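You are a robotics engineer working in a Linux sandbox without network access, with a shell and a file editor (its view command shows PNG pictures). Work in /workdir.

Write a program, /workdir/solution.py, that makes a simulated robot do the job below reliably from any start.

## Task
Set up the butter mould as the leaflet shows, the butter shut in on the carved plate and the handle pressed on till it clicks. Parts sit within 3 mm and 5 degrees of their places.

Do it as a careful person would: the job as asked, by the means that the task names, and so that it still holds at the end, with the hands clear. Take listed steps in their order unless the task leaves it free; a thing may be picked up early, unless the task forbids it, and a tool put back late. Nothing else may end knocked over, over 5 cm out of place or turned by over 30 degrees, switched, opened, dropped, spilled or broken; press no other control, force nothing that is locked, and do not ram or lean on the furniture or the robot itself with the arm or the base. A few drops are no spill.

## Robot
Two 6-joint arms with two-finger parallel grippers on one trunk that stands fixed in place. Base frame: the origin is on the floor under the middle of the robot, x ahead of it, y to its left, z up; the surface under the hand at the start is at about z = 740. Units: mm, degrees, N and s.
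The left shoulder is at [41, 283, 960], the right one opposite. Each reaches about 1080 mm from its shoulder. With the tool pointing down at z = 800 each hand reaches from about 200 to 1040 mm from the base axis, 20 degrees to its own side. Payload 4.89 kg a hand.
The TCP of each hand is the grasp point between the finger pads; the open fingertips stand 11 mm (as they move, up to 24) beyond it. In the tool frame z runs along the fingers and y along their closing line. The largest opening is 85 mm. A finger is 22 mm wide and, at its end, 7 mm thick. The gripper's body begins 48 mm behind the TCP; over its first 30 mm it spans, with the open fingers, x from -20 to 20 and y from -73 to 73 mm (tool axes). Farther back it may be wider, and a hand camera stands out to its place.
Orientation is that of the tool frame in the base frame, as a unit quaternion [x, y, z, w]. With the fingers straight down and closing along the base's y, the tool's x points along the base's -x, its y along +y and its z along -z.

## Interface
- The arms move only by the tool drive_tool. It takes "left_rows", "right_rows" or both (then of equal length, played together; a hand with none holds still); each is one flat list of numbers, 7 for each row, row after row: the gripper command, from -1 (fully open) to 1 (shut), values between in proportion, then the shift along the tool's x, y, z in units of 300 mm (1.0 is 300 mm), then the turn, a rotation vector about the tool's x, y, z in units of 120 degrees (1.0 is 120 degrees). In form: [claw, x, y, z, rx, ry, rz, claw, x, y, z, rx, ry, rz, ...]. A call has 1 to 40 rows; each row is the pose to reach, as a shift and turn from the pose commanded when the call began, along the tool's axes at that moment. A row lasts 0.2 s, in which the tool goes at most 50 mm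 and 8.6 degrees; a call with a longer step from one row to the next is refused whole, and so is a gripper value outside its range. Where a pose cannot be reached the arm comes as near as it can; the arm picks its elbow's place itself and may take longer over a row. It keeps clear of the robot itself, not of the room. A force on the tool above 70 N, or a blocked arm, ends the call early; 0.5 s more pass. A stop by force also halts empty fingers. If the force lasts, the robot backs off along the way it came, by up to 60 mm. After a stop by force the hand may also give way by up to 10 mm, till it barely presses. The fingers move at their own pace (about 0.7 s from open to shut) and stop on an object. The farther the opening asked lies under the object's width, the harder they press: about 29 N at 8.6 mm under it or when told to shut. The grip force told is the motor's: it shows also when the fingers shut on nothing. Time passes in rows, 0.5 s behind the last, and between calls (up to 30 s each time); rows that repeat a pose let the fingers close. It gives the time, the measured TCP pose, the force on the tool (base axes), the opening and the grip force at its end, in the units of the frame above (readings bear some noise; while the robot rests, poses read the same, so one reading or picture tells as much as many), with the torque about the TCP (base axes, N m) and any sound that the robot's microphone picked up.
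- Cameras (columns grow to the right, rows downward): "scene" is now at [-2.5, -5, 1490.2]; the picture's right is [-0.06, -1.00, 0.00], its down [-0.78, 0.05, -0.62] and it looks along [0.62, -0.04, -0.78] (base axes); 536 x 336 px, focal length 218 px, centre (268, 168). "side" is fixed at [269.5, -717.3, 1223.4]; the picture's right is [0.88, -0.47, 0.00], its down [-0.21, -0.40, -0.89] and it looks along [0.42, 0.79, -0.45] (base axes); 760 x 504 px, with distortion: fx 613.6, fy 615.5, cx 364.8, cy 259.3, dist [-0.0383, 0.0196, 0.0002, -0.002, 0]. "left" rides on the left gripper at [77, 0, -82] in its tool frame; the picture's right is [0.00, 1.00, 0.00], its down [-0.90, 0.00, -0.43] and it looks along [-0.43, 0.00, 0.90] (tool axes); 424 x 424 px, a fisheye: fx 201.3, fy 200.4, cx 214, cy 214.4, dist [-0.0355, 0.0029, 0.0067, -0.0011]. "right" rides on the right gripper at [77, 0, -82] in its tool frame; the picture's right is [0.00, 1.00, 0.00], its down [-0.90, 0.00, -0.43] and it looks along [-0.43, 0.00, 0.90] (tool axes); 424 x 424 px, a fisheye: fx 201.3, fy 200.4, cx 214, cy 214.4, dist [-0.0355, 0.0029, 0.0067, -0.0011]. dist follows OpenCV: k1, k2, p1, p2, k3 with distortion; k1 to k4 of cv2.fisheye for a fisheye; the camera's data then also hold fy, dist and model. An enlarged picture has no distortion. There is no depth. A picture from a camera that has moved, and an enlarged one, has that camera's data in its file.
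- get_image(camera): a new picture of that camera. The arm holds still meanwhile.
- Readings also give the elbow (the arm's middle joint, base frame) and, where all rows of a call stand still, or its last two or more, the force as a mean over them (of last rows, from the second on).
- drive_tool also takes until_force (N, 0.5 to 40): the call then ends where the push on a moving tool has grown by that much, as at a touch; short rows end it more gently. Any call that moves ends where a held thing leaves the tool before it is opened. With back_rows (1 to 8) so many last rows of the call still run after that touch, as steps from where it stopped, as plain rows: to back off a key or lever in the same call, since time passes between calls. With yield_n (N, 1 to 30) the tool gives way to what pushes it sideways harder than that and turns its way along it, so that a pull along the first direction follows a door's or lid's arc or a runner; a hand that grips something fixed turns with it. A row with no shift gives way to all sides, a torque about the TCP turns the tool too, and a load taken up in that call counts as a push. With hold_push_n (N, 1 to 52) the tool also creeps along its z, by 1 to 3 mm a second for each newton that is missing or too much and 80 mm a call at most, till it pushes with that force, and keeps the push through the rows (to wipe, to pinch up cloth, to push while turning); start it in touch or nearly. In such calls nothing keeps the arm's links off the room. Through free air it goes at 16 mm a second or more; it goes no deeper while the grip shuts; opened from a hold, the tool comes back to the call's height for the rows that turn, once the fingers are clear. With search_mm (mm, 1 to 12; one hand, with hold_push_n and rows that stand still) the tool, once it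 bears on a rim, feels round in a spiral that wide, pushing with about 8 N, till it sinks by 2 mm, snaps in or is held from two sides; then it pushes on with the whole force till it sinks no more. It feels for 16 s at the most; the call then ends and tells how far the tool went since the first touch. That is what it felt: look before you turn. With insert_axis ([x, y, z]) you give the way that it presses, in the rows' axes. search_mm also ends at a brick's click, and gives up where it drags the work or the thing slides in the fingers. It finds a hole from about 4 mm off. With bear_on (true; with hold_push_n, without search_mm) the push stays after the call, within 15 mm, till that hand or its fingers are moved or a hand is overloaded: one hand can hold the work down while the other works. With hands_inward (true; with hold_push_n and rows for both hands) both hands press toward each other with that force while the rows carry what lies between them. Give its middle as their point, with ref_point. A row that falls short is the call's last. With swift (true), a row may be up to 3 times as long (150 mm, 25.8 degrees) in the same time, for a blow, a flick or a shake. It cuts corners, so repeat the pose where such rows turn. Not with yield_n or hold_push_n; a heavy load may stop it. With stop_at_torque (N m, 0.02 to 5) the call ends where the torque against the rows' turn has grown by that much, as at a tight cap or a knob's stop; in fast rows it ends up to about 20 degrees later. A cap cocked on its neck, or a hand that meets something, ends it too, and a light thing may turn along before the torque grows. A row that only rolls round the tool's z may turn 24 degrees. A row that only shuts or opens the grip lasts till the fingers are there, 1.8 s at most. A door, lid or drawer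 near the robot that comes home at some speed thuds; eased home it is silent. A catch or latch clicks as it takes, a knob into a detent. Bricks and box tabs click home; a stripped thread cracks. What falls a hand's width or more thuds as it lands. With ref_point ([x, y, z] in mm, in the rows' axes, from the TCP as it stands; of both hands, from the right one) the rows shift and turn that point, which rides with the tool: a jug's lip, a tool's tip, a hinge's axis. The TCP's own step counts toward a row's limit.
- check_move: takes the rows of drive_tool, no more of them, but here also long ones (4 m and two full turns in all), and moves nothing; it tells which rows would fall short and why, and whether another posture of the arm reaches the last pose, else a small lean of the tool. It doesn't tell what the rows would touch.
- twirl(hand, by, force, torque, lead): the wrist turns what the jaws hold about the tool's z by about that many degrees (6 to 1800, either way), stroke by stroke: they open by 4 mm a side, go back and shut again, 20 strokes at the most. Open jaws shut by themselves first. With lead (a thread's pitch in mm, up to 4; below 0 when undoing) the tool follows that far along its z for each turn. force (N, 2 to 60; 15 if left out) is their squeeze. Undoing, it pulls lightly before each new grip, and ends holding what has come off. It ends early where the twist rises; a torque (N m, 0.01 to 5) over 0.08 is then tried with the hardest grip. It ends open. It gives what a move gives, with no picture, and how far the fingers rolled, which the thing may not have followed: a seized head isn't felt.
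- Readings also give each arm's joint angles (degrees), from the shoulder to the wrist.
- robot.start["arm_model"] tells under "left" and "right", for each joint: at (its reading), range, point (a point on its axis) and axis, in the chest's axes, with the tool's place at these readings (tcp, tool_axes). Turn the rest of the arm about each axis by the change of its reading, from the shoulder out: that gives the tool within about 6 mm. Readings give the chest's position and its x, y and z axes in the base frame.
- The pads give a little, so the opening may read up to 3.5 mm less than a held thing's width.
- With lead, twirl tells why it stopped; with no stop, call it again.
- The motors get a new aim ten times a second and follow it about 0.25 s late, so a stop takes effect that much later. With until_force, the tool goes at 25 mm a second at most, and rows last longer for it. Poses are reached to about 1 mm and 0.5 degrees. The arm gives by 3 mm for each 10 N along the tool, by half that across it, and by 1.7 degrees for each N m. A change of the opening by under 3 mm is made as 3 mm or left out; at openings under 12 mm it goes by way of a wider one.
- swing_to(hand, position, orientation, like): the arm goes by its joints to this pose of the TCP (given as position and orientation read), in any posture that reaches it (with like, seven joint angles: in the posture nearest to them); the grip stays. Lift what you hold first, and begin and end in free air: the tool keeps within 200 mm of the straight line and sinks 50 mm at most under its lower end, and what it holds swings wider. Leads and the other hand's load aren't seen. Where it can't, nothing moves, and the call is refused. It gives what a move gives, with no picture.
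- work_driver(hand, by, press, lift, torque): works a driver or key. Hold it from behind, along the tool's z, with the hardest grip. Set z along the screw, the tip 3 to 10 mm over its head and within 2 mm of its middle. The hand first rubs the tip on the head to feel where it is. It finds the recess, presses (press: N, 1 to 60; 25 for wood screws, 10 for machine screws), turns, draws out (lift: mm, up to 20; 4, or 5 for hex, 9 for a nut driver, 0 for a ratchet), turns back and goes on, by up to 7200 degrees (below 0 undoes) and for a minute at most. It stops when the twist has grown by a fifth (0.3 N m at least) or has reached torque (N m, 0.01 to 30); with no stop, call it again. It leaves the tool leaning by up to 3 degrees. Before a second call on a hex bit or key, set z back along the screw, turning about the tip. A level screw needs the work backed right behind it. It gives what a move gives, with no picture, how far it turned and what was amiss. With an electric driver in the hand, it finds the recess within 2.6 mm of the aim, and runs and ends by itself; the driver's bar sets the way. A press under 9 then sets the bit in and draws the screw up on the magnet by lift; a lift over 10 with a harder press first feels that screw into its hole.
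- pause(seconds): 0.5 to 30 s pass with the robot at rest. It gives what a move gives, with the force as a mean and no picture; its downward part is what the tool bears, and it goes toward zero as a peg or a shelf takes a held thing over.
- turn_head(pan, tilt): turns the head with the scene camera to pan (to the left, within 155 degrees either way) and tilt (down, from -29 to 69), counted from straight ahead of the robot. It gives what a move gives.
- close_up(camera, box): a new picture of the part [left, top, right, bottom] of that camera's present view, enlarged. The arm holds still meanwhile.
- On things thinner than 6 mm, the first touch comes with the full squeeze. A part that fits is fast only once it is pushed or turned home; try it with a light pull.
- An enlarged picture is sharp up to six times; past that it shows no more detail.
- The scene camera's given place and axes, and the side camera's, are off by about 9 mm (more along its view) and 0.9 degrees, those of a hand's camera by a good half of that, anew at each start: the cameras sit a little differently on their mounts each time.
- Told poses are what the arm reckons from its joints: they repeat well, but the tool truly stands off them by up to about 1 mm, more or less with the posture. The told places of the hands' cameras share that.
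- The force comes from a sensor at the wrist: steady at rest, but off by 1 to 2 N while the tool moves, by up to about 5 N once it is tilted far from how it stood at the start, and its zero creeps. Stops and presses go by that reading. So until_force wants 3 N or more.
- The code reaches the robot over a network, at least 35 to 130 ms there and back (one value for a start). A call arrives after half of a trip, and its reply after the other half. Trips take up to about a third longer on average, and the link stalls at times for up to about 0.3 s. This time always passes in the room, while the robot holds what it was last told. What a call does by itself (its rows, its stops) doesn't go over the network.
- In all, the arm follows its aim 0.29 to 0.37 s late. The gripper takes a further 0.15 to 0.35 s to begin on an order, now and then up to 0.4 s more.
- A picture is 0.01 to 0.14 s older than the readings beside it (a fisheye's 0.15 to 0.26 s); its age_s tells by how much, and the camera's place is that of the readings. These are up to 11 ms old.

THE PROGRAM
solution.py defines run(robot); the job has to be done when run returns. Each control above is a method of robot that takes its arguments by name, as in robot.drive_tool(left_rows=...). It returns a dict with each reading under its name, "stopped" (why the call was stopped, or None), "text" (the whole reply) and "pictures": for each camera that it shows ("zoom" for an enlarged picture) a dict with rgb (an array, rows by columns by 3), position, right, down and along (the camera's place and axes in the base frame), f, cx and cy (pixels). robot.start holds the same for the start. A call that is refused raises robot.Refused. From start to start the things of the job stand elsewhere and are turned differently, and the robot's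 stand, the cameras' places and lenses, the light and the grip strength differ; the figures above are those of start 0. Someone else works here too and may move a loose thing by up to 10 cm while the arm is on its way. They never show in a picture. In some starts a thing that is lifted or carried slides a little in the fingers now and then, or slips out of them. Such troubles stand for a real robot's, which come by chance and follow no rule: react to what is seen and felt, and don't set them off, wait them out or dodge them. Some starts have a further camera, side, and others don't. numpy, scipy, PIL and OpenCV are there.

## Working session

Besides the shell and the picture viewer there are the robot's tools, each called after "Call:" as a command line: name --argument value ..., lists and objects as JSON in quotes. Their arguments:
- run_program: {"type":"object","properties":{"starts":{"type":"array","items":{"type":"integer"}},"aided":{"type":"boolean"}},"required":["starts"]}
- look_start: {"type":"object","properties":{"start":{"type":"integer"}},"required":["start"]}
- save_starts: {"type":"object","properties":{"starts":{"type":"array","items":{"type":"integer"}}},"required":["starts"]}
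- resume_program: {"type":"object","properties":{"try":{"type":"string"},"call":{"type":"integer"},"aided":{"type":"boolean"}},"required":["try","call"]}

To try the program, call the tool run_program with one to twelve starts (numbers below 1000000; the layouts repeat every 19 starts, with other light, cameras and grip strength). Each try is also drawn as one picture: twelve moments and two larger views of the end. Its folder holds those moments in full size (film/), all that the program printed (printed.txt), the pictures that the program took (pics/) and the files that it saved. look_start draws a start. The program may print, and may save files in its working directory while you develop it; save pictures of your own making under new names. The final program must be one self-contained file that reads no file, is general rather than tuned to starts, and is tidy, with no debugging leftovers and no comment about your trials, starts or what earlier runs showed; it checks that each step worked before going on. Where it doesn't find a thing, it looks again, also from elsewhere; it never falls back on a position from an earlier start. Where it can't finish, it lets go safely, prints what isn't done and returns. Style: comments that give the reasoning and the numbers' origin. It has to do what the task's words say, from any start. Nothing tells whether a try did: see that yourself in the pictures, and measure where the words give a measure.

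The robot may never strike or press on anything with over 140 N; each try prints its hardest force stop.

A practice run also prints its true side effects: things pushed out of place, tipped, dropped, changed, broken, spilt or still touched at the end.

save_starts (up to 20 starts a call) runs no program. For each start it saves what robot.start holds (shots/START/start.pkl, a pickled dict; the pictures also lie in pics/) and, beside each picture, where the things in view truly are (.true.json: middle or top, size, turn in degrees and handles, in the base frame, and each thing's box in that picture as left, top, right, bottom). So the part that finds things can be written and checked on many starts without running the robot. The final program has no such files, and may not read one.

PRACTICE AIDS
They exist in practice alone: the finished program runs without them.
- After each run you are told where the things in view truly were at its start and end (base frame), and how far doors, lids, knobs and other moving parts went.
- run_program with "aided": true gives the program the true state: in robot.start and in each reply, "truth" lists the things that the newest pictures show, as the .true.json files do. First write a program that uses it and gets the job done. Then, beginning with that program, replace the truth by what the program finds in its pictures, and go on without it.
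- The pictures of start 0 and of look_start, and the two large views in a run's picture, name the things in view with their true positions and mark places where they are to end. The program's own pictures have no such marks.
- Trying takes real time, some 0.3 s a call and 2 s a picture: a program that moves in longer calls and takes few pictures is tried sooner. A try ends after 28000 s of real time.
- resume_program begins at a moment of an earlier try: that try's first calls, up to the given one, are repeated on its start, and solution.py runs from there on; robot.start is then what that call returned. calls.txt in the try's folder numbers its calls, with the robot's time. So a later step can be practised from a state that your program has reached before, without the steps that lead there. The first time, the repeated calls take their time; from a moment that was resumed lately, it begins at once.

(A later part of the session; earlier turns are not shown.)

```bash
cd /workdir && cat src/a_geometry.py src/b_things.py
```

```text
import copy
import itertools
from contextlib import suppress
from dataclasses import dataclass
from functools import cache, cached_property

import cv2
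import numpy as np
from scipy.spatial import ConvexHull, cKDTree
from scipy.spatial.transform import Rotation

# ---------------------------------------------------------------- poses (4 x 4, mm)

X, Y, Z = np.eye(3)
DOWN = np.diag([-1.0, 1.0, -1.0])        # fingers down, closing along y, camera toward the robot
inv = np.linalg.inv


def turn(axis, degrees):
    return Rotation.from_rotvec(np.radians(degrees) * np.asarray(axis, float)).as_matrix()


def pose(p=(0, 0, 0), R=np.eye(3)):
    T = np.eye(4)
    T[:3, :3], T[:3, 3] = R, p
    return T


def twist(x):
    """The pose for a shift (mm) and a rotation vector (radians)."""
    return pose(x[:3], Rotation.from_rotvec(x[3:]).as_matrix())


def untwist(T):
    return np.r_[T[:3, 3], Rotation.from_matrix(T[:3, :3]).as_rotvec()]


def moved(T, shift):
    return pose(shift) @ T


def backed(tool, distance):
    return tool @ pose((0, 0, -distance))


def apply(T, points):
    return np.asarray(points, float) @ T[:3, :3].T + T[:3, 3]


def unit(v):
    return v / (np.linalg.norm(v, axis=-1, keepdims=True) + 1e-12)


def dot(a, b):
    return (a * b).sum(-1)


def angle(a, b):
    return np.degrees(np.arccos(np.clip(unit(a) @ unit(b), -1, 1)))


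def apart(A, B):
    """Distance (mm) and angle (degrees) between two poses."""
    x = untwist(inv(A) @ B)
    return np.linalg.norm(x[:3]), np.degrees(np.linalg.norm(x[3:]))


def swing(a, b):
    """The least rotation that takes direction a to direction b."""
    axis = np.cross(a, b)
    if np.linalg.norm(axis) < 1e-9:
        axis = np.cross(a, X if abs(a[0]) < 0.9 else Y)
    return turn(unit(axis), angle(a, b))


def tool_down(yaw=0.0, pitch=0.0):
    """Tool axes; a negative pitch leans the hand away from its camera, which then rides on top."""
    return turn(Z, yaw) @ DOWN @ turn(Y, -pitch)


def lean_and_yaw(R):
    """Splits tool axes into a lean from the vertical (rotation vector) and a yaw (degrees)."""
    lean = swing(-Z, R[:, 2])
    flat = lean.T @ R @ DOWN
    return Rotation.from_matrix(lean).as_rotvec(), np.degrees(np.arctan2(flat[1, 0], flat[0, 0]))


def yaw_of(tool):
    return lean_and_yaw(tool[:3, :3])[1]


def line(start, goal, step=45.0, degrees=8.0):
    """Tool poses along a straight line. The yaw never wraps, which keeps the wrist off its stops."""
    (lean0, yaw0), (lean1, yaw1) = lean_and_yaw(start[:3, :3]), lean_and_yaw(goal[:3, :3])
    shift = goal[:3, 3] - start[:3, 3]
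    turning = np.degrees(np.linalg.norm(lean1 - lean0)) + abs(yaw1 - yaw0)
    count = int(np.ceil(max(np.linalg.norm(shift) / step, turning / degrees, 1)))
    return [pose(start[:3, 3] + t * shift, Rotation.from_rotvec(lean0 + t * (lean1 - lean0)).as_matrix()
                 @ tool_down(yaw0 + t * (yaw1 - yaw0))) for t in np.arange(1, count + 1) / count]


def grid(*axes):
    return np.stack(np.meshgrid(*axes, indexing="ij"), -1).reshape(-1, len(axes))


# ---------------------------------------------------------------- shapes

def block(low, high):
    """A convex solid as outward normals and offsets."""
    return np.vstack([np.eye(3), -np.eye(3)]), np.r_[high, np.negative(low)].astype(float)


def wire(low, high, spacing=7.0):
    """Points along the twelve edges of a block."""
    runs = [np.linspace(a, b, int((b - a) / spacing) + 2) for a, b in zip(low, high)]
    return np.vstack([grid(*(run if i == axis else run[[0, -1]] for i, run in enumerate(runs)))
                      for axis in range(3)])


class Shape:
    """A thing's edges, as samples to look for in pictures, and the convex solids that it fills."""

    def __init__(self, spacing=4.0):
        self.samples = np.zeros((0, 14))     # point, direction, both faces' normals, rounding, smooth
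        self.solids, self.lengths, self.spacing = [], [], spacing

    @property
    def points(self):
        return self.samples[:, :3]

    @cached_property
    def core(self):
        """A lattice of points well inside the thing."""
        low, high = self.points.min(0), self.points.max(0)
        lattice = grid(*(np.linspace(a + 3, b - 3, int((b - a) / 6) + 2) for a, b in zip(low, high)))
        return lattice[depth_in([(self, np.eye(4))], lattice) > 2]

    @cached_property
    def hull(self):
        return self.points[ConvexHull(self.points).vertices]

    def around(self, T, margin):
        """The corners of a box about the thing, larger by this margin."""
        return apply(T, grid(*zip(self.points.min(0) - margin, self.points.max(0) + margin)))

    def edge(self, a, b, n1, n2, rounding=0.0, smooth=False):
        a, b = np.array(a, float), np.array(b, float)
        # A wall seen edge-on is placed by its short cross edges alone, so these get more samples.
        length = np.linalg.norm(b - a)
        count = max(5 if length > 9 else 1, round(length / (2.5 if smooth else self.spacing)))
        rows = [np.r_[a + (b - a) * (i + 1) / (count + 1), unit(b - a), n1, n2, rounding, smooth]
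                for i in range(count)]
        self.samples = np.vstack([self.samples, rows])
        self.lengths += [length / count] * count

    def prism(self, outline, width, rounding):
        """Edges of an anticlockwise outline in x and z, drawn out to this width along y."""
        corners = np.array([(x, 0, z) for x, z in outline], float)
        normals = unit(np.cross(Y, np.roll(corners, -1, 0) - corners))
        half = Y * width / 2
        for i, a in enumerate(corners):
            b = corners[(i + 1) % len(corners)]
            for side in (-1, 1):
                self.edge(a + side * half, b + side * half, normals[i], side * Y, rounding)
            square = np.cross(normals[i - 1], normals[i])[1] < -0.9       # hollows and chamfers are sharp
            self.edge(a - half, a + half, normals[i - 1], normals[i], rounding * square)
        return self

    def box(self, length, width, foot, top, rounding):
        x = length / 2
        self.solids.append(block((-x, -width / 2, foot), (x, width / 2, top)))
        return self.prism([(-x, foot), (x, foot), (x, top), (-x, top)], width, rounding)

    def lathe(self, profile, sides=40):
        """A turned body about z from its (radius, z) profile, listed from the foot up."""
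        profile = np.array(profile, float)
        steps = np.diff(profile, axis=0)
        slopes = np.vstack([(0, -1), unit(np.c_[steps[:, 1], -steps[:, 0]]), (0, 1)])
        spokes = [turn(Z, a)[:, 0] for a in np.arange(2 * sides) * 180 / sides]

        def at(pair, k):
            return pair[0] * spokes[k % (2 * sides)] + pair[1] * Z

        for i, ring in enumerate(profile):
            for k in range(0, 2 * sides, 2):
                if slopes[i][0] * slopes[i + 1][1] > slopes[i][1] * slopes[i + 1][0]:
                    self.edge(at(ring, k - 1), at(ring, k + 1), at(slopes[i], k), at(slopes[i + 1], k))
                if i:
                    self.edge(at(profile[i - 1], k), at(ring, k), at(slopes[i], k - 1),
                              at(slopes[i], k + 1), smooth=True)
            if i and steps[i - 1][1] > 0:
                normals = np.array([at(slopes[i], k) for k in range(0, 2 * sides, 4)] + [Z, -Z])
                self.solids.append((normals, np.r_[np.full(sides // 2, slopes[i] @ ring),
                                                   ring[1], -profile[i - 1][1]]))
        return self


def wall(length, height, slot_at, slots_up):
    """A 10 mm board with two chamfered slots, 11 mm wide and 28 mm deep, in its top or bottom edge."""
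    x, z = length / 2, height / 2
    a, b, floor, c = slot_at + 5.5, slot_at - 5.5, z - 28, 1.5
    half = np.array([(x, -z), (x, z), (a + c, z), (a, z - c), (a, floor), (b, floor), (b, z - c), (b - c, z)])
    outline = np.vstack([half, half[::-1] * (-1, 1)])
    sign = 1 if slots_up else -1
    shape = Shape().prism(sign * outline, 10, 0.8)
    for x0, x1, z0, z1 in ((-x, x, -z, floor), (-x, -a, floor, z), (-b, b, floor, z), (a, x, floor, z)):
        z0, z1 = sorted((sign * z0, sign * z1))
        shape.solids.append(block((x0, -5, z0), (x1, 5, z1)))
    return shape


def depth_in(things, points):
    """How deep each point lies in any of these (shape, pose) things; outside it is negative."""
    depth = np.full(len(points), -1e3)
    for shape, T in things:
        local = apply(inv(T), points)
        for normals, offsets in shape.solids:
            depth = np.maximum(depth, (offsets - local @ normals.T).min(1))
    return depth


def hidden(things, points, eye, grow):
    """Which points these (shape, pose) things, grown by so many mm, hide from the eye."""
    result = np.zeros(len(points), bool)
    for shape, T in things:
        start = apply(inv(T), points)
        ray = apply(inv(T), eye) - start
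        for normals, offsets in shape.solids:
            rate = ray @ normals.T + 1e-9
            cross = (offsets + grow - start @ normals.T) / rate
            result |= np.where(rate < 0, cross, 0).max(1) < np.where(rate > 0, cross, 1).min(1)
    return result


# ---------------------------------------------------------------- the things, by their measured sizes

def tip_reach(gap):
    """How far the fingertips stand beyond the TCP; measured by touching a flat top."""
    return np.interp(gap, (0, 25, 38, 46, 60, 85), (24, 23.8, 22.5, 21.6, 18.8, 10.8))


@cache
def gripper(gap, camera=True):
    """The hand in its own frame, a little oversize: fingertips, linkages, body, wrist and camera."""
    tip, half = tip_reach(gap), gap / 2
    span = 64 + 9 * gap / 85
    blocks = [((-20, -12, -78), (20, 12, -56)), ((-40, -45, -200), (40, 45, -78))]
    for side in (-1, 1):
        for x, inner, outer, z0, z1 in ((11, half, half + 8, tip - 14, tip),
                                        (11, half, half + 14, tip - 38, tip - 14),
                                        (19, max(half - 6, min(half, 10)), min(half + 38, span), -48, tip - 36),
                                        (20, 12, span, -78, -48)):
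            y0, y1 = sorted((side * inner, side * outer))
            blocks.append(((-x, y0, z0), (x, y1, z1)))
    if camera:
        blocks.append(((40, -25, -135), (102, 25, -74)))
    shape = Shape()
    shape.solids = [block(*corners) for corners in blocks]
    shape.samples = np.vstack([wire(*corners) for corners in blocks])
    return shape


def butter(width):
    return Shape().box(89, width, -17, 17, 2.8)


# The slab's frame is the middle of its top, with the grooves along y and x away from the robot.
SLAB = Shape().box(125, 180, -26, 0, 0)
BOARD_Z, TABLE_Z = -26, -38
LEVELS = (TABLE_Z, BOARD_Z, BOARD_Z + 12, 0, 56)        # tops of table, board, racks, slab and walls
PLATE = Shape().box(90, 46, -1, 9, 0.8).box(60, 24, -9, -1, 0.8)
SIDE = wall(150, 68, 51, True)
END = wall(104, 56, 29, False)
BUTTER = butter(45)
PRESSER = Shape().box(90, 46, -19, 3, 1.5).lathe([(6, 3), (6, 17.5), (4.5, 19)], 20)
HANDLE = Shape().lathe([(13, -21), (13, -1), (19, 5), (19, 15), (11, 21)])


class Kind:
    """A kind of part. Its frame: x along its length, y across it, z up as it sits in the mould.

    colour: ranges of log(red / green), log(blue / green) and log(green), against the slab's white.
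    rests: the ways it can lie on a flat top, as (rotation, yaw after which it looks the same).
    grips: (closing axis, width, place of the middle along that axis).
    entry: how far above its seat it first meets the mould; fall: how far above it may be let go."""

    def __init__(self, name, shape, colour, rests, grips=(), entry=0, fall=0):
        self.name, self.shape, self.colour, self.rests = name, shape, colour, rests
        self.grips, self.entry, self.fall = grips, entry, fall
        self.soft, self.round = shape is BUTTER, shape is HANDLE

    def likenesses(self):
        """The rotations that leave it as it was; a round part's in steps."""
        spins = [turn(Z, a) for a in range(0, 360, 15 if self.round else 180)]
        return spins + [R @ turn(X, 180) for R in spins if self.soft]

    def degrees(self, A, B):
        """The angle between two poses of it, as far as it shows."""
        if self.round:
            return angle(A[:3, 2], B[:3, 2])
        return min(apart(A, B @ pose(R=R))[1] for R in self.likenesses())

    def alike(self, A, B, distance, degrees):
        return np.linalg.norm((A - B)[:3, 3]) < distance and self.degrees(A, B) < degrees


UPRIGHT, OVERTURNED = (np.eye(3), 180), (turn(X, 180), 180)
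ON_FACE, ON_END = (turn(X, 90), 360), (turn(Y, 90), 360)
WHITE = ((-0.12, 0.12), (-0.15, 0.15), (-0.5, 0.5))
BEECH = ((0.15, 0.33), (-0.58, -0.28), (-1.3, -0.1))
CHERRY = ((0.3, 0.55), (-0.7, -0.28), (-1.8, -0.4))
YELLOW = ((0.0, 0.12), (-0.75, -0.35), (-0.7, 0.3))

MARBLE_SLAB = Kind("slab", SLAB, WHITE, [UPRIGHT])
CARVED_PLATE = Kind("carved plate", PLATE, CHERRY, [UPRIGHT, OVERTURNED, ON_FACE, ON_END],
                    [("y", 46, 0), ("z", 10, 4), ("z", 18, 0)], entry=8)
LONG_SIDE = Kind("long side", SIDE, BEECH, [UPRIGHT, ON_FACE, ON_END, OVERTURNED],
                 [("y", 10, 0), ("z", 68, 0)], entry=12)
SHORT_END = Kind("short end", END, CHERRY, [UPRIGHT, ON_FACE, ON_END, OVERTURNED],
                 [("y", 10, 0), ("z", 56, 0)], entry=56)
# The fingers don't fit between the walls, so butter and presser slide the last bit down between them.
BUTTER_PAT = Kind("butter", BUTTER, YELLOW, [UPRIGHT, (turn(X, 90), 180), (turn(Y, 90), 180)],
                  [("y", 45, 0), ("z", 34, 0)], entry=46, fall=29)
# Overturned, the presser leans on its peg and a long or a short edge.
MOULD_PRESSER = Kind("presser", PRESSER, BEECH,
                     [UPRIGHT, ON_FACE, ON_END, (turn(X, 139), 360), (turn(Y, 158), 360)],
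                     [("y", 46, 0), ("z", 22, -8)], entry=12, fall=4)
# On its side the handle lies on the rims of its foot and its head, 14 degrees off the level.
PRESSER_HANDLE = Kind("handle", HANDLE, CHERRY, [(np.eye(3), 1), (turn(Y, 76), 360), (turn(X, 180), 1)],
                      [("y", 38, 0), ("y", 26, 0)], entry=16)

# The leaflet's steps in its order, with each part's seat in the slab's frame.
ALONG = turn(Z, 90)
STEPS = [(CARVED_PLATE, pose((0, 0, 1), ALONG)),
         (LONG_SIDE, pose((29, 0, 22), ALONG)), (LONG_SIDE, pose((-29, 0, 22), ALONG)),
         (SHORT_END, pose((0, -51, 28))), (SHORT_END, pose((0, 51, 28))),
         (BUTTER_PAT, pose((0, 0, 27), ALONG)),
         (MOULD_PRESSER, pose((0, 0, 63), ALONG)),
         (PRESSER_HANDLE, pose((0, 0, 87)))]

# What stands about the mould and is only to be kept clear of. Each has its frame on the table top.
TABLE = Shape(500).box(3000, 3000, -50, 0, 0)
BOARD = Shape(8).box(300, 600, 0, 12, 0)
COUNTER = Shape(8).box(608, 608, 0, 164, 0)
LEAFLET = Shape(8).prism([(0, 0), (182, 0), (182, 260)], 420, 0)
LEAFLET.solids = [(np.array([unit(np.array([-260, 0, 182])), X, Y, -Y, -Z]), np.array([0, 182, 210, 210, 0]))]
# In the board's frame: its two racks, and in their slots the walls in the order of the steps.
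RACKS = {Shape().box(108, 172, 12, 24, 0): pose((-60, 200, 0)), Shape().box(108, 126, 12, 24, 0): pose((65, 200, 0))}
SLOTS = [pose((x, 200, 12 + z), ALONG) for x, z in ((-30, 34), (-90, 34), (35, 28), (95, 28))]
```

```bash
cd /workdir && cat src/c_vision.py
```

```text
# ---------------------------------------------------------------- pictures and model fitting

def camera_axes(picture):
    axes = np.array([picture["right"], picture["down"], picture["along"]]).T
    return Rotation.from_matrix(axes).as_matrix()


def project(lens, camera, points):
    """Pixels of base-frame points, for a plain or a fisheye lens; far outside for those behind it."""
    q = apply(inv(camera), points)
    if lens.get("model") == "fisheye":
        radius = np.hypot(q[..., 0], q[..., 1]) + 1e-9
        theta = np.arctan2(radius, q[..., 2])
        scale = theta * np.polyval(np.r_[lens["dist"][::-1], 1], theta ** 2) / radius
    else:
        scale = 1 / np.maximum(q[..., 2], 1e-3)
    return q[..., :2] * scale[..., None] * (lens["f"], lens.get("fy", lens["f"])) + (lens["cx"], lens["cy"])


def sample(image, pixels, how=cv2.INTER_LINEAR):
    return cv2.remap(image, pixels.astype(np.float32), None, how, borderMode=cv2.BORDER_REPLICATE)


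def blur(image, sigma):
    return cv2.GaussianBlur(image, (0, 0), sigma)


def contrast_image(rgb):
    """Brightness and two colour ratios; shadows leave the ratios alone, so real edges count more."""
    r, g, b = cv2.split(blur(rgb.astype(np.float32), 0.8))
    light = (r + g + b) / 3
    gain = 150 / (light + 30)
    return cv2.merge([light, blur((r - g) * gain, 0.6) * 1.5, blur(((r + g) / 2 - b) * gain, 0.6)])


def edge_field(image, sigma, floor):
    """Edge direction as (cos, sin) of its doubled angle; the length saturates above this contrast."""
    smooth = blur(image, sigma)
    gx, gy = (cv2.Sobel(smooth, -1, dx, 1 - dx, scale=sigma / 8) for dx in (1, 0))
    xx, yy, xy = dot(gx, gx), dot(gy, gy), dot(gx, gy)
    return cv2.merge([xx - yy, 2 * xy]) / (xx + yy + floor ** 2)[..., None]


class View:
    """An undistorted picture, the place of its camera, the hand that was in it, and its white."""

    def __init__(self, picture, camera, hand=(), white=None):
        self.lens, self.camera, self.hand = picture, camera, list(hand)
        self.rgb = picture["rgb"]
        self.white = np.percentile(self.rgb, 98) if white is None else white
        self.image = contrast_image(self.rgb)
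        self.fields, self.tints = {}, {}

    @property
    def eye(self):
        return self.camera[:3, 3]

    def pixels(self, points):
        return project(self.lens, self.camera, points)

    def inside(self, pixels, margin=3):
        size = np.array(self.rgb.shape[1::-1])
        return ((pixels > margin) & (pixels < size - 1 - margin)).all(-1)

    def scale(self, point):
        """Pixels to the mm at this point."""
        return self.lens["f"] / max(20.0, (point - self.eye) @ self.camera[:3, 2])

    def field(self, sigma):
        sigma = float(np.clip(round(sigma), 1, 6))
        if sigma not in self.fields:
            self.fields[sigma] = edge_field(self.image, sigma, 2.5)
        return self.fields[sigma]

    def tint(self, colour):
        """How well each pixel matches the colour, from 0 to 1."""
        if colour not in self.tints:
            r, g, b = cv2.split(np.log(blur(self.rgb.astype(np.float32), 1.0) / self.white + 0.01))
            miss = sum(((value - np.clip(value, *span)) / slack) ** 2
                       for value, span, slack in zip((r - g, b - g, g), colour, (0.05, 0.09, 0.25)))
            self.tints[colour] = np.exp(-miss).astype(np.float32)
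        return self.tints[colour]

    def only(self, colour):
        """The same view with no edges but those about this colour."""
        view = copy.copy(self)
        view.image, view.fields = cv2.merge([100 * self.tint(colour)] * 3), {}
        return view

    @cached_property
    def rays(self):
        """For each pixel, how far it looks to the right and down."""
        rows, columns = np.indices(self.rgb.shape[:2], np.float32)
        return np.float32([columns - self.lens["cx"], rows - self.lens["cy"]]) / np.float32(self.lens["f"])

    @cached_property
    def unhindered(self):
        """1 for the pixels that look past the hand."""
        rays = cv2.resize(np.dstack([*self.rays, np.ones_like(self.rays[0])]), (50, 50))
        free = ~hidden(self.hand, apply(self.camera, 300 * rays.reshape(-1, 3)), self.eye, 1.0)
        return cv2.resize(free.reshape(50, 50).astype(np.float32), self.rgb.shape[1::-1])

    def shows(self, points, others=()):
        """Which of the points are in the picture and not hidden."""
        return (self.inside(self.pixels(points)) & ~hidden(others, points, self.eye, -0.5)
                & ~hidden(self.hand, points, self.eye, 1.0))

    def edges(self, shape, T, others=()):
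        """The shape's edge samples that show: points, their normals in the picture, which are outline."""
        s = shape.samples
        points = apply(T, s[:, :3])
        along, n1, n2 = (s[:, i:i + 3] @ T[:3, :3].T for i in (3, 6, 9))
        ray = unit(self.eye - points)
        f1, f2 = dot(n1, ray), dot(n2, ray)
        outline = (f1 > 0) != (f2 > 0)
        # A crease beside a face seen at a glancing angle merges with the outline next to it.
        keep = outline | ((np.minimum(f1, f2) > 0.2) & (s[:, 13] == 0))
        # A rounded edge shows where the ray grazes it, or as a crease half way round it.
        graze = unit(np.cross(along, ray))
        out = np.where(outline[:, None], graze * np.sign(dot(graze, n1 + n2))[:, None], unit(n1 + n2))
        points += s[:, 12:13] * (out - n1 - n2)
        keep &= self.inside(self.pixels(points))
        points, along, out, outline = points[keep], along[keep], out[keep], outline[keep]
        keep = self.shows(points, others) & ~hidden([(shape, T)], points + 1.3 * out, self.eye, 0)
        points = points[keep]
        tangent = unit(self.pixels(points + along[keep]) - self.pixels(points))
        return points, tangent[:, ::-1] * (-1, 1), outline[keep]

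    def find_edges(self, pixels, normals, reach):
        """Offset (pixels) and contrast of the best edge within reach across each expected one."""
        step = max(0.5, reach / 24)
        offsets = np.arange(-np.ceil(reach / step) - 2, np.ceil(reach / step) + 2.5) * step
        line = pixels[:, None] + offsets[:, None] * normals[:, None]
        tangent = normals[:, None, ::-1] * (-1, 1)
        profile = sum(sample(self.image, line + k * tangent) for k in (-3, -1.5, 0, 1.5, 3)) / 5
        slope = np.linalg.norm(profile[:, 2:] - profile[:, :-2], axis=2) / (2 * step)
        before, here, after = slope[:, :-2], slope[:, 1:-1], slope[:, 2:]
        offsets = offsets[2:-2]
        merit = np.sqrt(here) * np.exp(-(offsets / reach) ** 2) * ((here >= before) & (here > after))
        best = np.arange(len(pixels)), merit.argmax(1)
        a, b, c = before[best], here[best], after[best]
        vertex = np.clip(0.5 * (a - c) / np.minimum(a - 2 * b + c, -1e-6), -1, 1)
        return offsets[best[1]] + vertex * step, b * (merit[best] > 0)

    def misfit(self, shape, T, others, reach):
        """For each edge sample: point, gradient, offset (mm) to the edge seen, weight, outline or not.

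        The gradient tells how the offset shrinks as the point moves."""
        points, normals, outline = self.edges(shape, T, others)
        if not len(points):
            return points, points, *np.zeros((2, 0)), outline
        pixels, scale = self.pixels(points), self.scale(T[:3, 3])
        offset, contrast = self.find_edges(pixels, normals, max(2.0, reach * scale))
        gradient = np.stack([dot(self.pixels(points + 0.1 * axis) - pixels, normals)
                             for axis in np.eye(3)], 1) / (0.1 * scale)
        # Grain and wood figure give slopes of 1 to 2 levels a pixel, a true edge 3 and far more.
        weight = np.clip((contrast - 1) / 2, 0, 1)
        return points, gradient, offset / scale, weight, outline


def robust(offset, weight, outline, reach):
    """Least-squares weights: creases are less exact than outlines, and far offsets are other edges."""
    return weight * np.where(outline, 1, 0.3) / (1 + (offset / (0.3 * reach)) ** 2) ** 2


def slide(views, shape, T, others, directions, reach, step=2.0):
    """Tries all shifts along two directions; gives the best edge score and its pose."""
    span = np.arange(-reach, reach + 0.1, step)
    shifts = grid(span, span) @ np.array(directions)
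    total, count = np.zeros(len(shifts)), 0.0
    for view in views:
        points, normals, outline = view.edges(shape, T, others)
        if len(points):
            thin = slice(None, None, 1 + len(points) // 120)
            points, (nx, ny), weight = points[thin], normals[thin].T, np.where(outline[thin], 1, 0.4)
            pixels = view.pixels(points + shifts[:, None])
            found = sample(view.field(0.4 * step * view.scale(T[:3, 3])), pixels)
            total += (dot(found, np.c_[nx * nx - ny * ny, 2 * nx * ny]) * view.inside(pixels)) @ weight
            count += weight.sum()
    total = total / (count + 5) - 0.05 * np.linalg.norm(shifts, axis=1) / reach
    return total.max(), moved(T, shifts[total.argmax()])


def evidence(views, shape, T, others=(), within=0.7):
    """The share of the outline that lies on picture edges, and a count of all edges for and against."""
    found, outlined, count = 0.0, 0, 0.0
    for view in views:
        _, _, offset, weight, outline = view.misfit(shape, T, others, 2 * within)
        near = weight * (np.abs(offset) < max(within, 1 / view.scale(T[:3, 3])))
        found, outlined = found + near[outline].sum(), outlined + outline.sum()
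        count += (1.7 * near - 0.7) @ np.where(outline, 1, 0.5)
    return found / max(outlined, 15), count


def support(views, shape, T, others=(), within=0.7):
    return evidence(views, shape, T, others, within)[0]


def colour_match(views, kind, T, others=()):
    """How well the colour where the part should show is its own, from 0 to 1."""
    points, values = apply(T, kind.shape.core), []
    for view in views:
        shown = points[view.shows(points, others)]
        if len(shown):
            values += list(sample(view.tint(kind.colour), view.pixels(shown)[None])[0])
    return sum(values) / max(len(values), 5)


def certainty(views, kind, T, others):
    """Up to 1.3; under 0.85 the part is not there. Gloss and shade can spoil the colour, so it counts less."""
    return support(views, kind.shape, T, others) + 0.3 * colour_match(views, kind, T, others)


def fit(views, shape, T, others=(), freedom=(20, 20, 20, 20, 20, 20), reach=5.0, axes=None):
    """Draws the shape onto the pictures' edges (Gauss-Newton) and gives its pose.

    freedom: the expected errors of T along and about its own or the given axes, in mm and degrees."""
    basis = np.kron(np.eye(2), np.eye(3) if axes is None else T[:3, :3].T @ axes)
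    stiffness = basis / np.r_[freedom[:3], np.radians(freedom[3:])] ** 2 @ basis.T
    start = T
    for reach in np.geomspace(reach, 1.0, 9):
        H, b = stiffness.copy(), -stiffness @ untwist(inv(start) @ T)
        for view in views:
            points, gradient, offset, weight, outline = view.misfit(shape, T, others, reach)
            gradient = gradient @ T[:3, :3]
            J = np.c_[gradient, np.cross(apply(inv(T), points), gradient)]
            weighted = J.T * robust(offset, weight, outline, reach) / (0.6 * reach) ** 2
            H, b = H + weighted @ J, b + weighted @ offset
        T = T @ twist(np.linalg.solve(H, b))
    return T


def fit_mount(views, slab):
    """Finds how a hand camera sits on its mount, and the level slab's pose, from views of the slab."""
    told, masks = [view.camera for view in views], [view.only(WHITE) for view in views]
    # Expected errors: 5 mm (10 along the view) and 0.6 degrees for the mount; the slab is level.
    stiffness = np.diag(1 / np.r_[5, 5, 10, [0.01] * 3, 30, 30, 30, 1e-5, 1e-5, 0.2] ** 2)
    x = np.zeros(12)
    for reach in np.r_[np.geomspace(45, 1, 18), 1]:
        H, b = stiffness.copy(), -stiffness @ x
        T = slab @ twist(x[6:])
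        # From afar the edges of the racks would pass for the slab's, so at first only white counts.
        for view, camera in zip(masks if reach > 5 else views, told):
            view.camera = camera @ twist(x[:6])
            points, gradient, offset, weight, outline = view.misfit(SLAB, T, (), reach)
            J = []
            for frame, sign in ((view.camera, -1), (T, 1)):
                local = sign * gradient @ frame[:3, :3]
                J += [local, np.cross(apply(inv(frame), points), local)]
            J = np.hstack(J)
            weighted = J.T * robust(offset, weight, outline, reach) / (0.6 * reach) ** 2
            H, b = H + weighted @ J, b + weighted @ offset
        x += np.linalg.solve(H, b)
    return twist(x[:6]), slab @ twist(x[6:])


# ---------------------------------------------------------------- searching pictures for a part

CELL = 38 / 9       # mm; table, board, racks and slab have their tops three such cells above each other


class Lattice:
    """What several views tell of each point of a block of space: edges by their direction, and colour."""

    def __init__(self, views, others, corner, size):
        self.views, self.size, self.known = [], size, {}
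        # z runs slowest, so that a shift of the whole lattice is a slice of its flat array.
        points = corner + CELL * grid(*map(np.arange, size[::-1]))[:, ::-1].reshape(-1, size[0], 3)
        middle = np.r_[points.mean((0, 1))[:2], corner[2] + 30]
        for view in views:
            pixels, scale = view.pixels(points).astype(np.float32), view.scale(middle)
            # The edges of what is known already would pass for those of the part that is sought.
            fresh = np.ones(view.rgb.shape[:2], np.float32)
            for shape, T in others:
                for pixel in view.pixels(view.edges(shape, T, [thing for thing in others if thing[0] is not shape])[0]):
                    cv2.circle(fresh, np.round(pixel).astype(int), round(2.5 * scale), 0, -1)
            self.views.append((view, pixels, sample(view.unhindered, pixels) * view.inside(pixels),
                               view.field(scale) * fresh[..., None], 2 * round(0.6 * CELL * scale) + 1))
        self.count = sum(seen for _, _, seen, _, _ in self.views)

    def agreed(self, images, chance):
        """Up to 100 where all views that see a point show a thing there; below 0 where few do."""
        total = sum(seen * sample(image, pixels) for image, (_, pixels, seen, _, _) in zip(images, self.views))
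        share = total / np.maximum(self.count, 1)
        return (100 * (share ** 2 - chance) * np.minimum(self.count / 2, 1)).astype(np.int16).ravel()

    def colour(self, colour):
        return self.agreed([view.tint(colour) for view, *_ in self.views], 0.5)

    def edges(self, direction):
        key = np.round(2.4 * direction / np.abs(direction).max())
        key = max(tuple(key), tuple(-key))
            images = []
            for view, _, _, field, spread in self.views:
                x, y, z = np.float32(key @ view.camera[:3, :3])
                u, v = x - view.rays[0] * z, y - view.rays[1] * z
                match = (field[..., 0] * (v * v - u * u) - field[..., 1] * 2 * u * v) / (u * u + v * v + 1e-6)
                images.append(cv2.dilate(np.maximum(match, 0), np.ones((spread, spread))))
            self.known[key] = self.agreed(images, 0.2)

    def index(self, points):
        """Where in the flat arrays these offsets from the corner lie."""
        return np.round(points / CELL).astype(int) @ np.r_[1, np.cumprod(self.size[:2])]


@cache
def attitudes(kind):
    """All ways that a part can be turned, in steps that move its ends by two cells. The slab lies level."""
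    step = min(15, np.degrees(2 * CELL / np.linalg.norm(kind.shape.points, axis=1).max()))
    rises = [0] if kind is MARBLE_SLAB else np.linspace(0, 90, round(90 / step) + 1)
    rolls = [0] if kind is MARBLE_SLAB or kind.round else range(0, 180 if kind.soft else 360, 15)
    angles = [(yaw, -rise, roll) for rise in rises for roll in rolls for yaw in
              np.linspace(0, 360 if rise else 180, int((360 if rise else 180) * np.cos(np.radians(rise)) / step) + 1,
                          endpoint=False)]
    turns = Rotation.from_euler("ZYX", angles, degrees=True).as_matrix()
    return np.vstack([turns @ turn(Y, 90), turns @ turn(Y, -90)]) if kind.round else turns


def candidates(views, kind, others, foot, radius, levels):
    """Rough poses of a part, the likeliest first. Its lowest point is within the radius of the foot,
    on that level or one of the next higher ones."""
    shape = kind.shape
    half, span = int(np.linalg.norm(shape.points, axis=1).max() / CELL) + 1, 2 * int(radius / CELL) + 1
    width = span + 2 * half
    height = 8 if kind is MARBLE_SLAB else 2 * half
    corner = foot - CELL * (width // 2) * (X + Y)
    lattice = Lattice(views, others, corner, (width, width, 3 * levels + height))
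    colour, eye = lattice.colour(kind.colour), unit(np.mean([view.eye for view in views], 0) - foot)
    points, along, n1, n2 = (shape.samples[:, i:i + 3] for i in (0, 3, 6, 9))
    # Each sample stands for about 7 mm of edge, and the colour counts as much as 150 mm of it.
    thin = np.diff(np.cumsum(shape.lengths) // 7, prepend=0) > 0
    core = shape.core[np.linspace(0, len(shape.core) - 1, 20).astype(int)]
    found = []
    for R in attitudes(kind):
        f1, f2 = n1 @ (eye @ R), n2 @ (eye @ R)
        shown = thin & (np.maximum(f1, f2) > 0.1) & (np.abs(along @ (eye @ R)) < 0.95)
        shown &= (shape.samples[:, 13] == 0) | (np.minimum(f1, f2) < 0.1)
        middle = np.r_[half * CELL, half * CELL, -(shape.hull @ R[2]).min()]
        directions, which = np.unique(along[shown], axis=0, return_inverse=True)
        channels = [lattice.edges(R @ direction) for direction in directions]
        score = np.zeros((levels, span * width), np.int16)
        for channel, at in zip([channels[i] for i in which] + [colour] * len(core),
                               lattice.index(np.vstack([points[shown], core]) @ R.T + middle)):
            score += channel[at:at + 3 * levels * width ** 2].reshape(levels, -1)[:, :span * width]
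        score = score.reshape(levels, span, width)[..., :span]
        level, y, x = np.unravel_index(score.argmax(), score.shape)
        found.append((score[level, y, x], pose(corner + middle + CELL * np.array([x, y, 3 * level]), R)))
    taken = []
    for _, T in sorted(found, key=lambda pair: -pair[0]):
        if not any(kind.alike(T, U, 12, 20) for U in taken):
            taken.append(T)
            yield T


def could_lie(shape, T, others, slack=4.5):
    """Whether the part would rest there on what it touches, yet not stick in it."""
    solid = [thing for thing in others if shape not in (PLATE, SIDE, END) or thing[0] not in (SLAB, *RACKS)]
    points, core = apply(T, shape.points), apply(T, shape.core)
    touching = points[depth_in(others, points) > -slack, :2].astype(np.float32)
    return (len(touching) > 0 and np.mean(depth_in(solid, core) > slack / 2) < 0.08
            and depth_in(solid, points).max() < slack
            and cv2.pointPolygonTest(cv2.convexHull(touching), core.mean(0)[:2], True) > -slack)


def best_views(views, point, count=3):
    """The views that show this point largest."""
    showing = [view for view in views if view.inside(view.pixels(point), 25) and view.shows(point[None])[0]]
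    return sorted(showing, key=lambda view: -view.scale(point))[:count]


def locate(views, kind, guesses, others):
    """Fits the part at the first few guesses; gives the poses that the pictures bear out, the best first."""
    shape, found = kind.shape, []
    likely = (T for T in itertools.islice(guesses, 300) if could_lie(shape, T, others, 10))
    for tried, T in enumerate(likely):
        if tried >= (10 if found else 30):
            break
        near = best_views(views, T[:3, 3])
        T = fit(near, shape, slide(near, shape, T, others, (X, Y), 6)[1], others, reach=4)
        if certainty(near, kind, T, others) > 0.75 and could_lie(shape, T, others):
            found.append((evidence(near, shape, T, others)[1] * colour_match(near, kind, T, others) / len(near), T))
    return [T for _, T in sorted(found, key=lambda pair: -pair[0])]
```

```bash
cd /workdir && cat src/d_hand.py src/e_plan.py
```

```text
# ---------------------------------------------------------------- one hand

APPROACH = 50       # mm back along the fingers before and after a grip; the deepest grip is 22
RELEASE = 14        # mm by which the fingers open to let go


class Trouble(Exception):
    """A step that did not work."""


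class Arm:
    """The arm's kinematics, to tell beforehand whether a pose can be held with room to spare."""

    def __init__(self, start, name):
        model = start["arm_model"][name]
        chest = pose(start["chest position"], np.array(start["chest axes"]).T)
        used = np.linalg.norm(model["axis"], axis=1) > 0.5
        self.axes = unit(np.array(model["axis"])[used] @ chest[:3, :3].T)
        self.points = apply(chest, model["point"])[used]
        self.tool = chest @ pose(model["tcp"], Rotation.from_matrix(np.array(model["tool_axes"]).T).as_matrix())
        self.at, self.limits = np.array(model["at"])[used], np.array(model["range"])[used]
        self.known = {}

    def forward(self, angles):
        """The tool's pose, and each joint's point and axis."""
        T, points, axes = np.eye(4), [], []
        turns = Rotation.from_rotvec(self.axes * np.radians(angles - self.at)[:, None]).as_matrix()
        for point, axis, R in zip(self.points, self.axes, turns):
            points.append(apply(T, point))
            axes.append(T[:3, :3] @ axis)
            T = T @ pose(point - R @ point, R)
        return T @ self.tool, np.array(points), np.array(axes)

    def solve(self, goal):
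        """Joint angles for the goal in the posture of the start, or None."""
        angles = self.at
        for target in line(self.tool, goal, 150, 30) + [goal] * 6:
            T, points, axes = self.forward(angles)
            error = np.r_[(target - T)[:3, 3] / 300, untwist(target @ inv(T))[3:]]
            J = np.c_[np.cross(axes, T[:3, 3] - points) / 300, axes].T
            angles = angles + np.degrees(np.linalg.solve(J.T @ J + 1e-3 * np.eye(6), J.T @ error))
        return angles if np.linalg.norm(error) < 0.005 else None

    def knuckles(self, goal):
        """Middles of the wrist's housings with the tool at the goal; None if that is out of easy reach."""
        key = tuple(np.round(np.r_[goal[:3, 3] / 6, goal[:3, 1] * 20, goal[:3, 2] * 20]))
            self.known[key], angles = None, self.solve(goal)
            # 12 degrees short of a straight elbow leave 6 mm of reach to spare.
            if (angles is not None and 25 < angles[4] < 155
                    and (angles > self.limits[:, 0] + 12).all() and (angles < self.limits[:, 1] - 12).all()):
                T, points, axes = self.forward(angles)
                wrist = points[4] + axes[4] * ((points[5] - points[4]) @ axes[4])
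                self.known[key] = np.array([0.25 * points[2] + 0.75 * points[3], points[3], points[4], wrist])


class Hand:
    """One arm with its gripper and camera."""

    def __init__(self, robot, name):
        self.robot, self.name = robot, name
        self.side = 1 if name == "left" else -1
        self.arm = Arm(robot.start, name)
        self.load, self.held = None, None            # the part in the fingers, and its pose in the tool's frame
        self.read(robot.start)
        self.aim, self.asked, self.at_rest = self.pose, 85, True
        self.lens = robot.start["pictures"][name]
        self.told_mount = inv(self.pose) @ pose(self.lens["position"], camera_axes(self.lens))
        self.mount, self.white, self.slab = self.told_mount, None, None

    def read(self, reply):
        def get(key):
            return np.array(reply[f"{self.name}_{key}"], float)

        self.reply = reply
        self.pose = pose(get("position"), Rotation.from_quat(get("orientation")).as_matrix())
        self.gap, self.squeeze = float(get("finger_gap")), float(get("finger_force"))
        if reply.get("stopped"):
            self.aim = self.pose
        if self.load:
            self.load.T = self.pose @ self.held
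            if not self.holds():
                part, self.load = self.load, None
                raise Trouble(f"the {part.kind.name} slipped out of the fingers")

    def holds(self):
        """Whether something is between the fingers; the thinnest part is 10 mm."""
        return self.gap > 5 and self.squeeze > 0.7

    def rows(self, poses):
        """The rows for these poses; they count from the pose last commanded."""
        claw = np.clip(1 - 2 * self.asked / 85, -1, 1)
        steps = [untwist(inv(self.aim) @ T) for T in poses]
        return [float(v) for x in steps for v in (claw, *x[:3] / 300, *np.degrees(x[3:]) / 120)]

    def drive(self, poses, **options):
        """Runs through the poses; tells whether something stopped the hand on the way."""
        self.at_rest = False
        while poses:
            # A call takes 40 rows, and a rotation vector is only of use well under half a turn.
            count = next((i for i, T in enumerate(poses[:40]) if apart(self.aim, T)[1] > 150), 40)
            batch, poses = poses[:count], poses[count:]
            reply = self.robot.drive_tool(**{f"{self.name}_rows": self.rows(batch)}, **options)
            self.aim = batch[-1]
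            self.read(reply)
            if reply["stopped"]:
                return True
        return False

    def can_follow(self, *goals):
        """Asks the robot, which also knows where its own body and its other arm are."""
        poses = [T for a, b in zip((self.aim, *goals), goals) for T in line(a, b, 300, 50)]
        return "fall short" not in self.robot.check_move(**{f"{self.name}_rows": self.rows(poses)})["text"]

    def go(self, *goals, step=45.0, rest=True):
        """A move through free air; with rest, the arm stands still enough for a picture at its end."""
        for retries in range(3, -1, -1):
            # The repeat of each goal keeps the arm from cutting the corner.
            legs = [line(a, b, step) + [b] for a, b in zip((self.aim, *goals), goals)]
            if not self.drive([T for leg in legs for T in leg] + [goals[-1]] * (2 if rest else 0)):
                break
            # The robot also reports a loss when the thing only shifts in the fingers.
            if not retries or "left the tool" not in self.reply["stopped"]:
                raise Trouble(f"the {self.name} hand was stopped on its way")
            goals = goals[np.argmin([min(sum(apart(self.pose, T)) for T in leg) for leg in legs]):]
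        distance, degrees = apart(self.pose, self.aim)
        if distance > 12 or degrees > 5:
            raise Trouble(f"the {self.name} hand could not get to its place")
        if rest:
            # The arm ignores up to 1 mm of its aim; more than that is an error left by a stop.
            self.aim = self.aim @ twist(untwist(inv(self.aim) @ self.pose) * (1 if distance > 1 else 0.5))
            self.at_rest = True

    def feel(self, *goals, newtons, step=3.0):
        """Goes by the goals till it meets this force; tells whether it was stopped."""
        return self.drive([T for a, b in zip((self.aim, *goals), goals) for T in line(a, b, step, 1.5) + [b]],
                          until_force=newtons)

    def grip(self, gap):
        self.asked = gap
        # The first finger to touch may nudge the thing, which the robot takes for losing it.
        for _ in range(3):
            if not self.drive([self.aim]):
                break

    def grip_softly(self, width, span):
        """Butter pushes back with 1.4 N a mm and dents from 7 N on; 2.6 mm under its width hold it well.

        The fingers move in steps of 3 mm or more, so the last step is kept longer than that."""
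        last = width - 2.6
        for gap in (span + 2, *np.arange(span - 2.6, last + 3, -3.2), last):
            self.grip(gap)
            if self.squeeze > 2.2:
                break

    def let_go(self):
        self.load = None
        self.grip(min(85, self.gap + RELEASE))
        self.go(backed(self.aim, APPROACH), step=20, rest=False)

    def settle(self):
        """Lets the arm come to rest, as a picture is up to 0.26 s older than its readings."""
        if not self.at_rest:
            self.read(self.robot.pause(seconds=0.5))
            self.at_rest = True

    def view(self, points, mount=None):
        """An enlarged picture that takes in these points."""
        self.settle()
        mount = self.mount if mount is None else mount
        pixels = project(self.lens, self.pose @ mount, points)
        # Past 60 degrees off the axis an undistorted picture is stretched beyond use.
        size = np.array(self.lens["rgb"].shape[1::-1])
        low = np.clip(pixels.min(0), 0.1 * size, 0.8 * size)
        high = np.clip(pixels.max(0), low + 0.1 * size, 0.9 * size)
        picture = self.robot.close_up(camera=self.name, box=[int(v) for v in (*low, *high)])["pictures"]["zoom"]
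        # The camera's axes are told ten times finer than the tool's.
        tool = pose(self.pose[:3, 3], camera_axes(picture) @ self.told_mount[:3, :3].T)
        self.pose = tool
        return View(picture, tool @ mount, [(gripper(round(self.gap), False), tool)], self.white)


# ---------------------------------------------------------------- planning

LIFT = 30           # mm straight up after a grip, which clears the racks
HOVER = 22          # mm over the first possible touch, in case the part has slid down in the fingers
CLEARANCE = 1.5     # mm between the fingers and what is not to be gripped; the arm is true to about 1
SLACK = 6           # mm that a part may be let go higher than planned, if it sits deeper in the fingers


class Room:
    """The (shape, pose) things that a hand and its load have to keep clear of."""

    def __init__(self, things):
        self.things = things
        self.clouds = [apply(T, shape.points) for shape, T in things]
        self.bounds = [(cloud.min(0) - (6, 6, 200), cloud.max(0) + 6) for cloud in self.clouds]

    def touches(self, shape, T, margin):
        """Convex solids overlap only where an edge of one runs through the other."""
        cloud = apply(T, shape.points)
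        low, high = cloud.min(0) - margin, cloud.max(0) + margin
        for thing, theirs, (a, b) in zip(self.things, self.clouds, self.bounds):
            if (a < high).all() and (b > low).all():
                mine = cloud[((cloud > a - margin) & (cloud < b + margin)).all(1)]
                theirs = theirs[((theirs > low) & (theirs < high)).all(1)]
                if (depth_in([thing], mine) > -margin).any() or (depth_in([(shape, T)], theirs) > -margin).any():
                    return True
        return False

    def admits(self, hand, T):
        """Whether the arm reaches the pose with its wrist (62 mm about each housing) in free air."""
        knuckles = hand.arm.knuckles(T)
        return knuckles is not None and depth_in(self.things, knuckles).max() < -62 - 10

    def route(self, hand, goal):
        """Waypoints to the goal, as low as is safe, since what slips out should not fall far."""
        fingers = gripper(round(max(hand.gap, hand.asked)))

        def free(a, b):
            poses = [T for T in line(a, b, 15, 6) if min(apart(T, end)[0] for end in (hand.aim, goal)) > 20]
            return not any(self.touches(fingers, T, 10)
                           or hand.load and self.touches(hand.load.kind.shape, T @ hand.held, 14) for T in poses)

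        def aloft(T, z, inward):
            """Over T; nearer to the shoulder where the arm is too short for that."""
            way = unit((hand.arm.points[1] - T[:3, 3]) * (1, 1, 0))
            tries = (moved(T, (z - T[2, 3]) * Z + d * way) for d in range(inward, 200, 10))
            return next((U for U in tries if hand.arm.knuckles(U) is not None), T)

        if not hand.load and free(hand.aim, goal):
            return [goal]
        for rise, inward in itertools.product(range(0, 260, 20), (0, 60)):
            z = max(hand.aim[2, 3], goal[2, 3]) + rise
            way = [aloft(hand.aim, z, inward), aloft(goal, z, inward), goal]
            if all(free(a, b) for a, b in zip([hand.aim] + way, way)):
                return way
        raise Trouble(f"the {hand.name} hand has no clear way")


@cache
def grasps(kind, grip):
    """The ways to hold a part by one pair of faces: tool poses in its frame, and a cost for a poor hold."""
    shape, (axis, width, middle) = kind.shape, grip
    axis = np.eye(3)["xyz".index(axis)]
    plane, span = np.array([X, np.cross(X, axis)]), np.arange(-150, 151)
    faces = [depth_in([(shape, np.eye(4))], grid(span, span) @ plane + (middle + side * (width / 2 - 1.2)) * axis) > 0
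             for side in (-1, 1)]
    faces = np.logical_and(*faces).reshape(len(span), -1)
    # Each point stands for 5.5 mm2. The last row stays free: in a deeper grip the palm hides a wall's far end.
    pad = grid(np.linspace(-9.6, 9.6, 8), [0], np.arange(-1, -24, -2.0))
    tools, costs = [], []
    for degrees in range(0, 360, 6):
        x = turn(axis, degrees) @ X
        R = np.c_[x, axis, np.cross(x, axis)]
        across, _, deep = np.abs(shape.points @ R).max(0)
        tips = grid(np.arange(-(across // 9), across // 9 + 1) * 9, [middle],
                    np.arange(-(deep // 2), deep // 2 + 1) * 2) @ R.T
        cells = np.round((tips[:, None] + pad @ R.T) @ plane.T).astype(int) - span[0]
        touch = faces[cells[..., 0], cells[..., 1]]
        good = (touch.sum(1) > 10) & ~touch[:, pad[:, 2] < -22].any(1)
        tips, touch = tips[good], touch[good]
        contact = touch @ pad / touch.sum(1)[:, None]
        # A hold far from the centre of mass lets the part turn between the pads.
        lever = np.linalg.norm(np.cross(tips + contact @ R.T - shape.core.mean(0), axis), axis=1)
        cost = 2 * np.exp(-5.5 * touch.sum(1) / 200) + (lever / (15 if kind.soft else 50)) ** 2 + contact[:, 2] / 200
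        for flip in (np.eye(3), turn(Z, 180)):
            tools += [pose(tip - tip_reach(width) * R[:, 2], R @ flip) for tip in tips]
            costs += list(cost)
    return np.array(tools), np.array(costs)


def steps_to_upright(kind, up):
    """How many times a part with this side up has to be set down before it stands as in the mould.

    The fingers can't span its length, so it is only ever turned about y or z, a quarter at a time."""
    if (abs(up[2]) if kind.soft else up[2]) > 0.75:
        return 0
    return 1 if (up[2] > -0.5 if kind.round else abs(up[0]) > 0.75) else 2


def resting_side(kind, up):
    """The side that comes up when a part held with this side up is let go on a flat top."""
    return max(((rest @ R)[2] for rest, _ in kind.rests for R in kind.likenesses()), key=lambda side: side @ up)


@dataclass
class Transfer:
    """One pick and place: to the seat, or else to a free spot, to turn the part over or fetch it nearer."""
    hand: Hand
    to_seat: bool
    pick: np.ndarray     # the tool's pose
    held: np.ndarray     # the part's pose in the tool's frame
    up: np.ndarray       # the side of the part that is to end up on top
    roll: float          # degrees by which the pads meet the part askew
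    width: float         # of the part between the pads, once they lie flat on it
    span: float          # of the part along the closing line, as it lies
    opening: int


class Planner:
    """Finds the cheapest transfers that take a part at pose T to its seat, or a step toward that."""

    def __init__(self, kind, T, seat, room, spots):
        self.kind, self.T, self.seat, self.room, self.spots = kind, T, seat, room, spots

    def aims(self, up):
        """(to the seat or not, the side to end on top, the cost of the steps still to come)."""
        kind, steps = self.kind, steps_to_upright(self.kind, up)
        sides = [Z, resting_side(kind, X), resting_side(kind, -X)] + ([] if kind.round else [-Z])
        return ([(True, side, 0) for side in ([Z, -Z] if kind.soft else [Z])]
                + [(False, side, 2.5 + 2.5 * steps_to_upright(kind, side))
                   for side in sides if steps_to_upright(kind, side) < steps]
                + [(False, resting_side(kind, up), 3.5 + 2.5 * steps)])

    def options(self):
        """(cost, the part's pose, the tool's in its frame, width, roll, aim), the cheapest first."""
        kind, found = self.kind, []
        variants = [(self.T @ pose(R=spin), 0, grip) for grip in kind.grips
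                    for spin in (kind.likenesses() if kind.round else [np.eye(3)])]
        if not kind.round:
            # At the end of the arm's reach the pads may have to meet the part askew: good for a fetch only.
            variants += [(self.T, roll, kind.grips[0]) for roll in range(-32, 33, 8) if roll]
        for T, roll, grip in variants:
            tools, poor = grasps(kind, grip)
            tools = tools.copy()
            tools[:, :3] = Rotation.from_rotvec(np.radians(roll) * tools[:, :3, 0]).as_matrix() @ tools[:, :3]

            def lean(up, spare):
                """The tool's lean with this side of the part up; endless where it reaches far under the part."""
                local = up @ tools[:, :3]
                lowest = local[:, 3] + (local[:, :3] @ gripper(grip[1]).hull.T).min(1)
                clear = (lowest > (kind.shape.points @ up).min() + spare) & (np.abs(local[:, 1]) < 0.6)
                return np.where(clear, np.degrees(np.arccos(np.clip(-local[:, 2], -1, 1))), np.inf)

            picking = lean(T[2, :3], -8)
            # With the camera toward the robot the wrist is in the middle of its range.
            base = poor + abs(roll) / 10 + 0.5 * (picking / 30) ** 2 + 0.15 * tools[:, :3, 0] @ T[0, :3]
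            for to_seat, up, extra in self.aims(T[2, :3])[-1 if roll else 0:]:
                placing = lean(up, CLEARANCE)
                cost = base + extra + (1.2 if to_seat else 0.2) * (placing / 30) * (placing / 30 + 0.4)
                usable = (picking < 63) & (placing < (41 if to_seat else 63))
                found += [(cost[i], T, tools[i], grip[1], roll, to_seat, up) for i in np.flatnonzero(usable)]
        return sorted(found, key=lambda option: option[0])

    def can_release(self, tool, width):
        return not any(self.room.touches(gripper(round(width) + wider), backed(tool, d), CLEARANCE)
                       for wider, d in ((RELEASE, 0), (0, 0), (RELEASE, 25), (RELEASE, APPROACH)))

    def fall(self, place, width, most):
        """How far above its place the tool has to stop for the fingers to open freely; None if too far."""
        return next((rise for rise in range(most + 1) if self.can_release(moved(place, rise * Z), width)), None)

    def goals(self, hand, to_seat, up, held, width, start, slack=0):
        """Poses of the part in which the hand that holds it so can set it down; the handiest first."""
        kind, G = self.kind, inv(held)
        if to_seat:
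            groups = [[T for T in (self.seat @ pose(R=R) for R in kind.likenesses()) if T[2, :3] @ up > 0.9]]
        else:
            foot = (kind.shape.points @ up).min()
            groups = ([pose(spot - foot * Z, turn(Z, a) @ swing(up, Z)) for a in range(0, 360, 30)]
                      for spot in self.spots)
        for group in groups:
            for T in sorted(group, key=lambda T: abs(yaw_of(T @ G)) + 0.6 * abs(yaw_of(T @ G) - yaw_of(start))):
                if (self.can_release(moved(T @ G, (to_seat * kind.fall + slack) * Z), width)
                        and all(self.room.admits(hand, moved(T @ G, rise * Z))
                                for rise in (to_seat * kind.fall, to_seat * kind.entry + HOVER))):
                    yield T

    def transfers(self, hands):
        shape = self.kind.shape
        itself, fits_in_hand = Room([(shape, np.eye(4))]), {}
        for _, T, G, width, roll, to_seat, up in self.options():
            pick, span = T @ G, round(np.ptp(shape.points @ G[:3, 1])) if roll else width
            if G.tobytes() not in fits_in_hand:
                fits_in_hand[G.tobytes()] = not itself.touches(gripper(span + 2), G, -0.5)
            if not fits_in_hand[G.tobytes()] or self.room.touches(gripper(span), pick, CLEARANCE):
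                continue
            able = [hand for hand in hands
                    if all(self.room.admits(hand, U) for U in (pick, backed(pick, APPROACH), moved(pick, LIFT * Z)))]
            openings = (opening for opening in (min(85, span + 24), span + 10) if span + 10 <= opening <= 85
                        and not any(self.room.touches(gripper(opening), backed(pick, d), 1.5) for d in (0, 25, 50)))
            opening = next(openings, None) if able else None
            for hand in able if opening else ():
                if next(self.goals(hand, to_seat, up, inv(G), width, pick), None) is not None:
                    yield Transfer(hand, to_seat, pick, inv(G), up, roll, width, span, opening)
```

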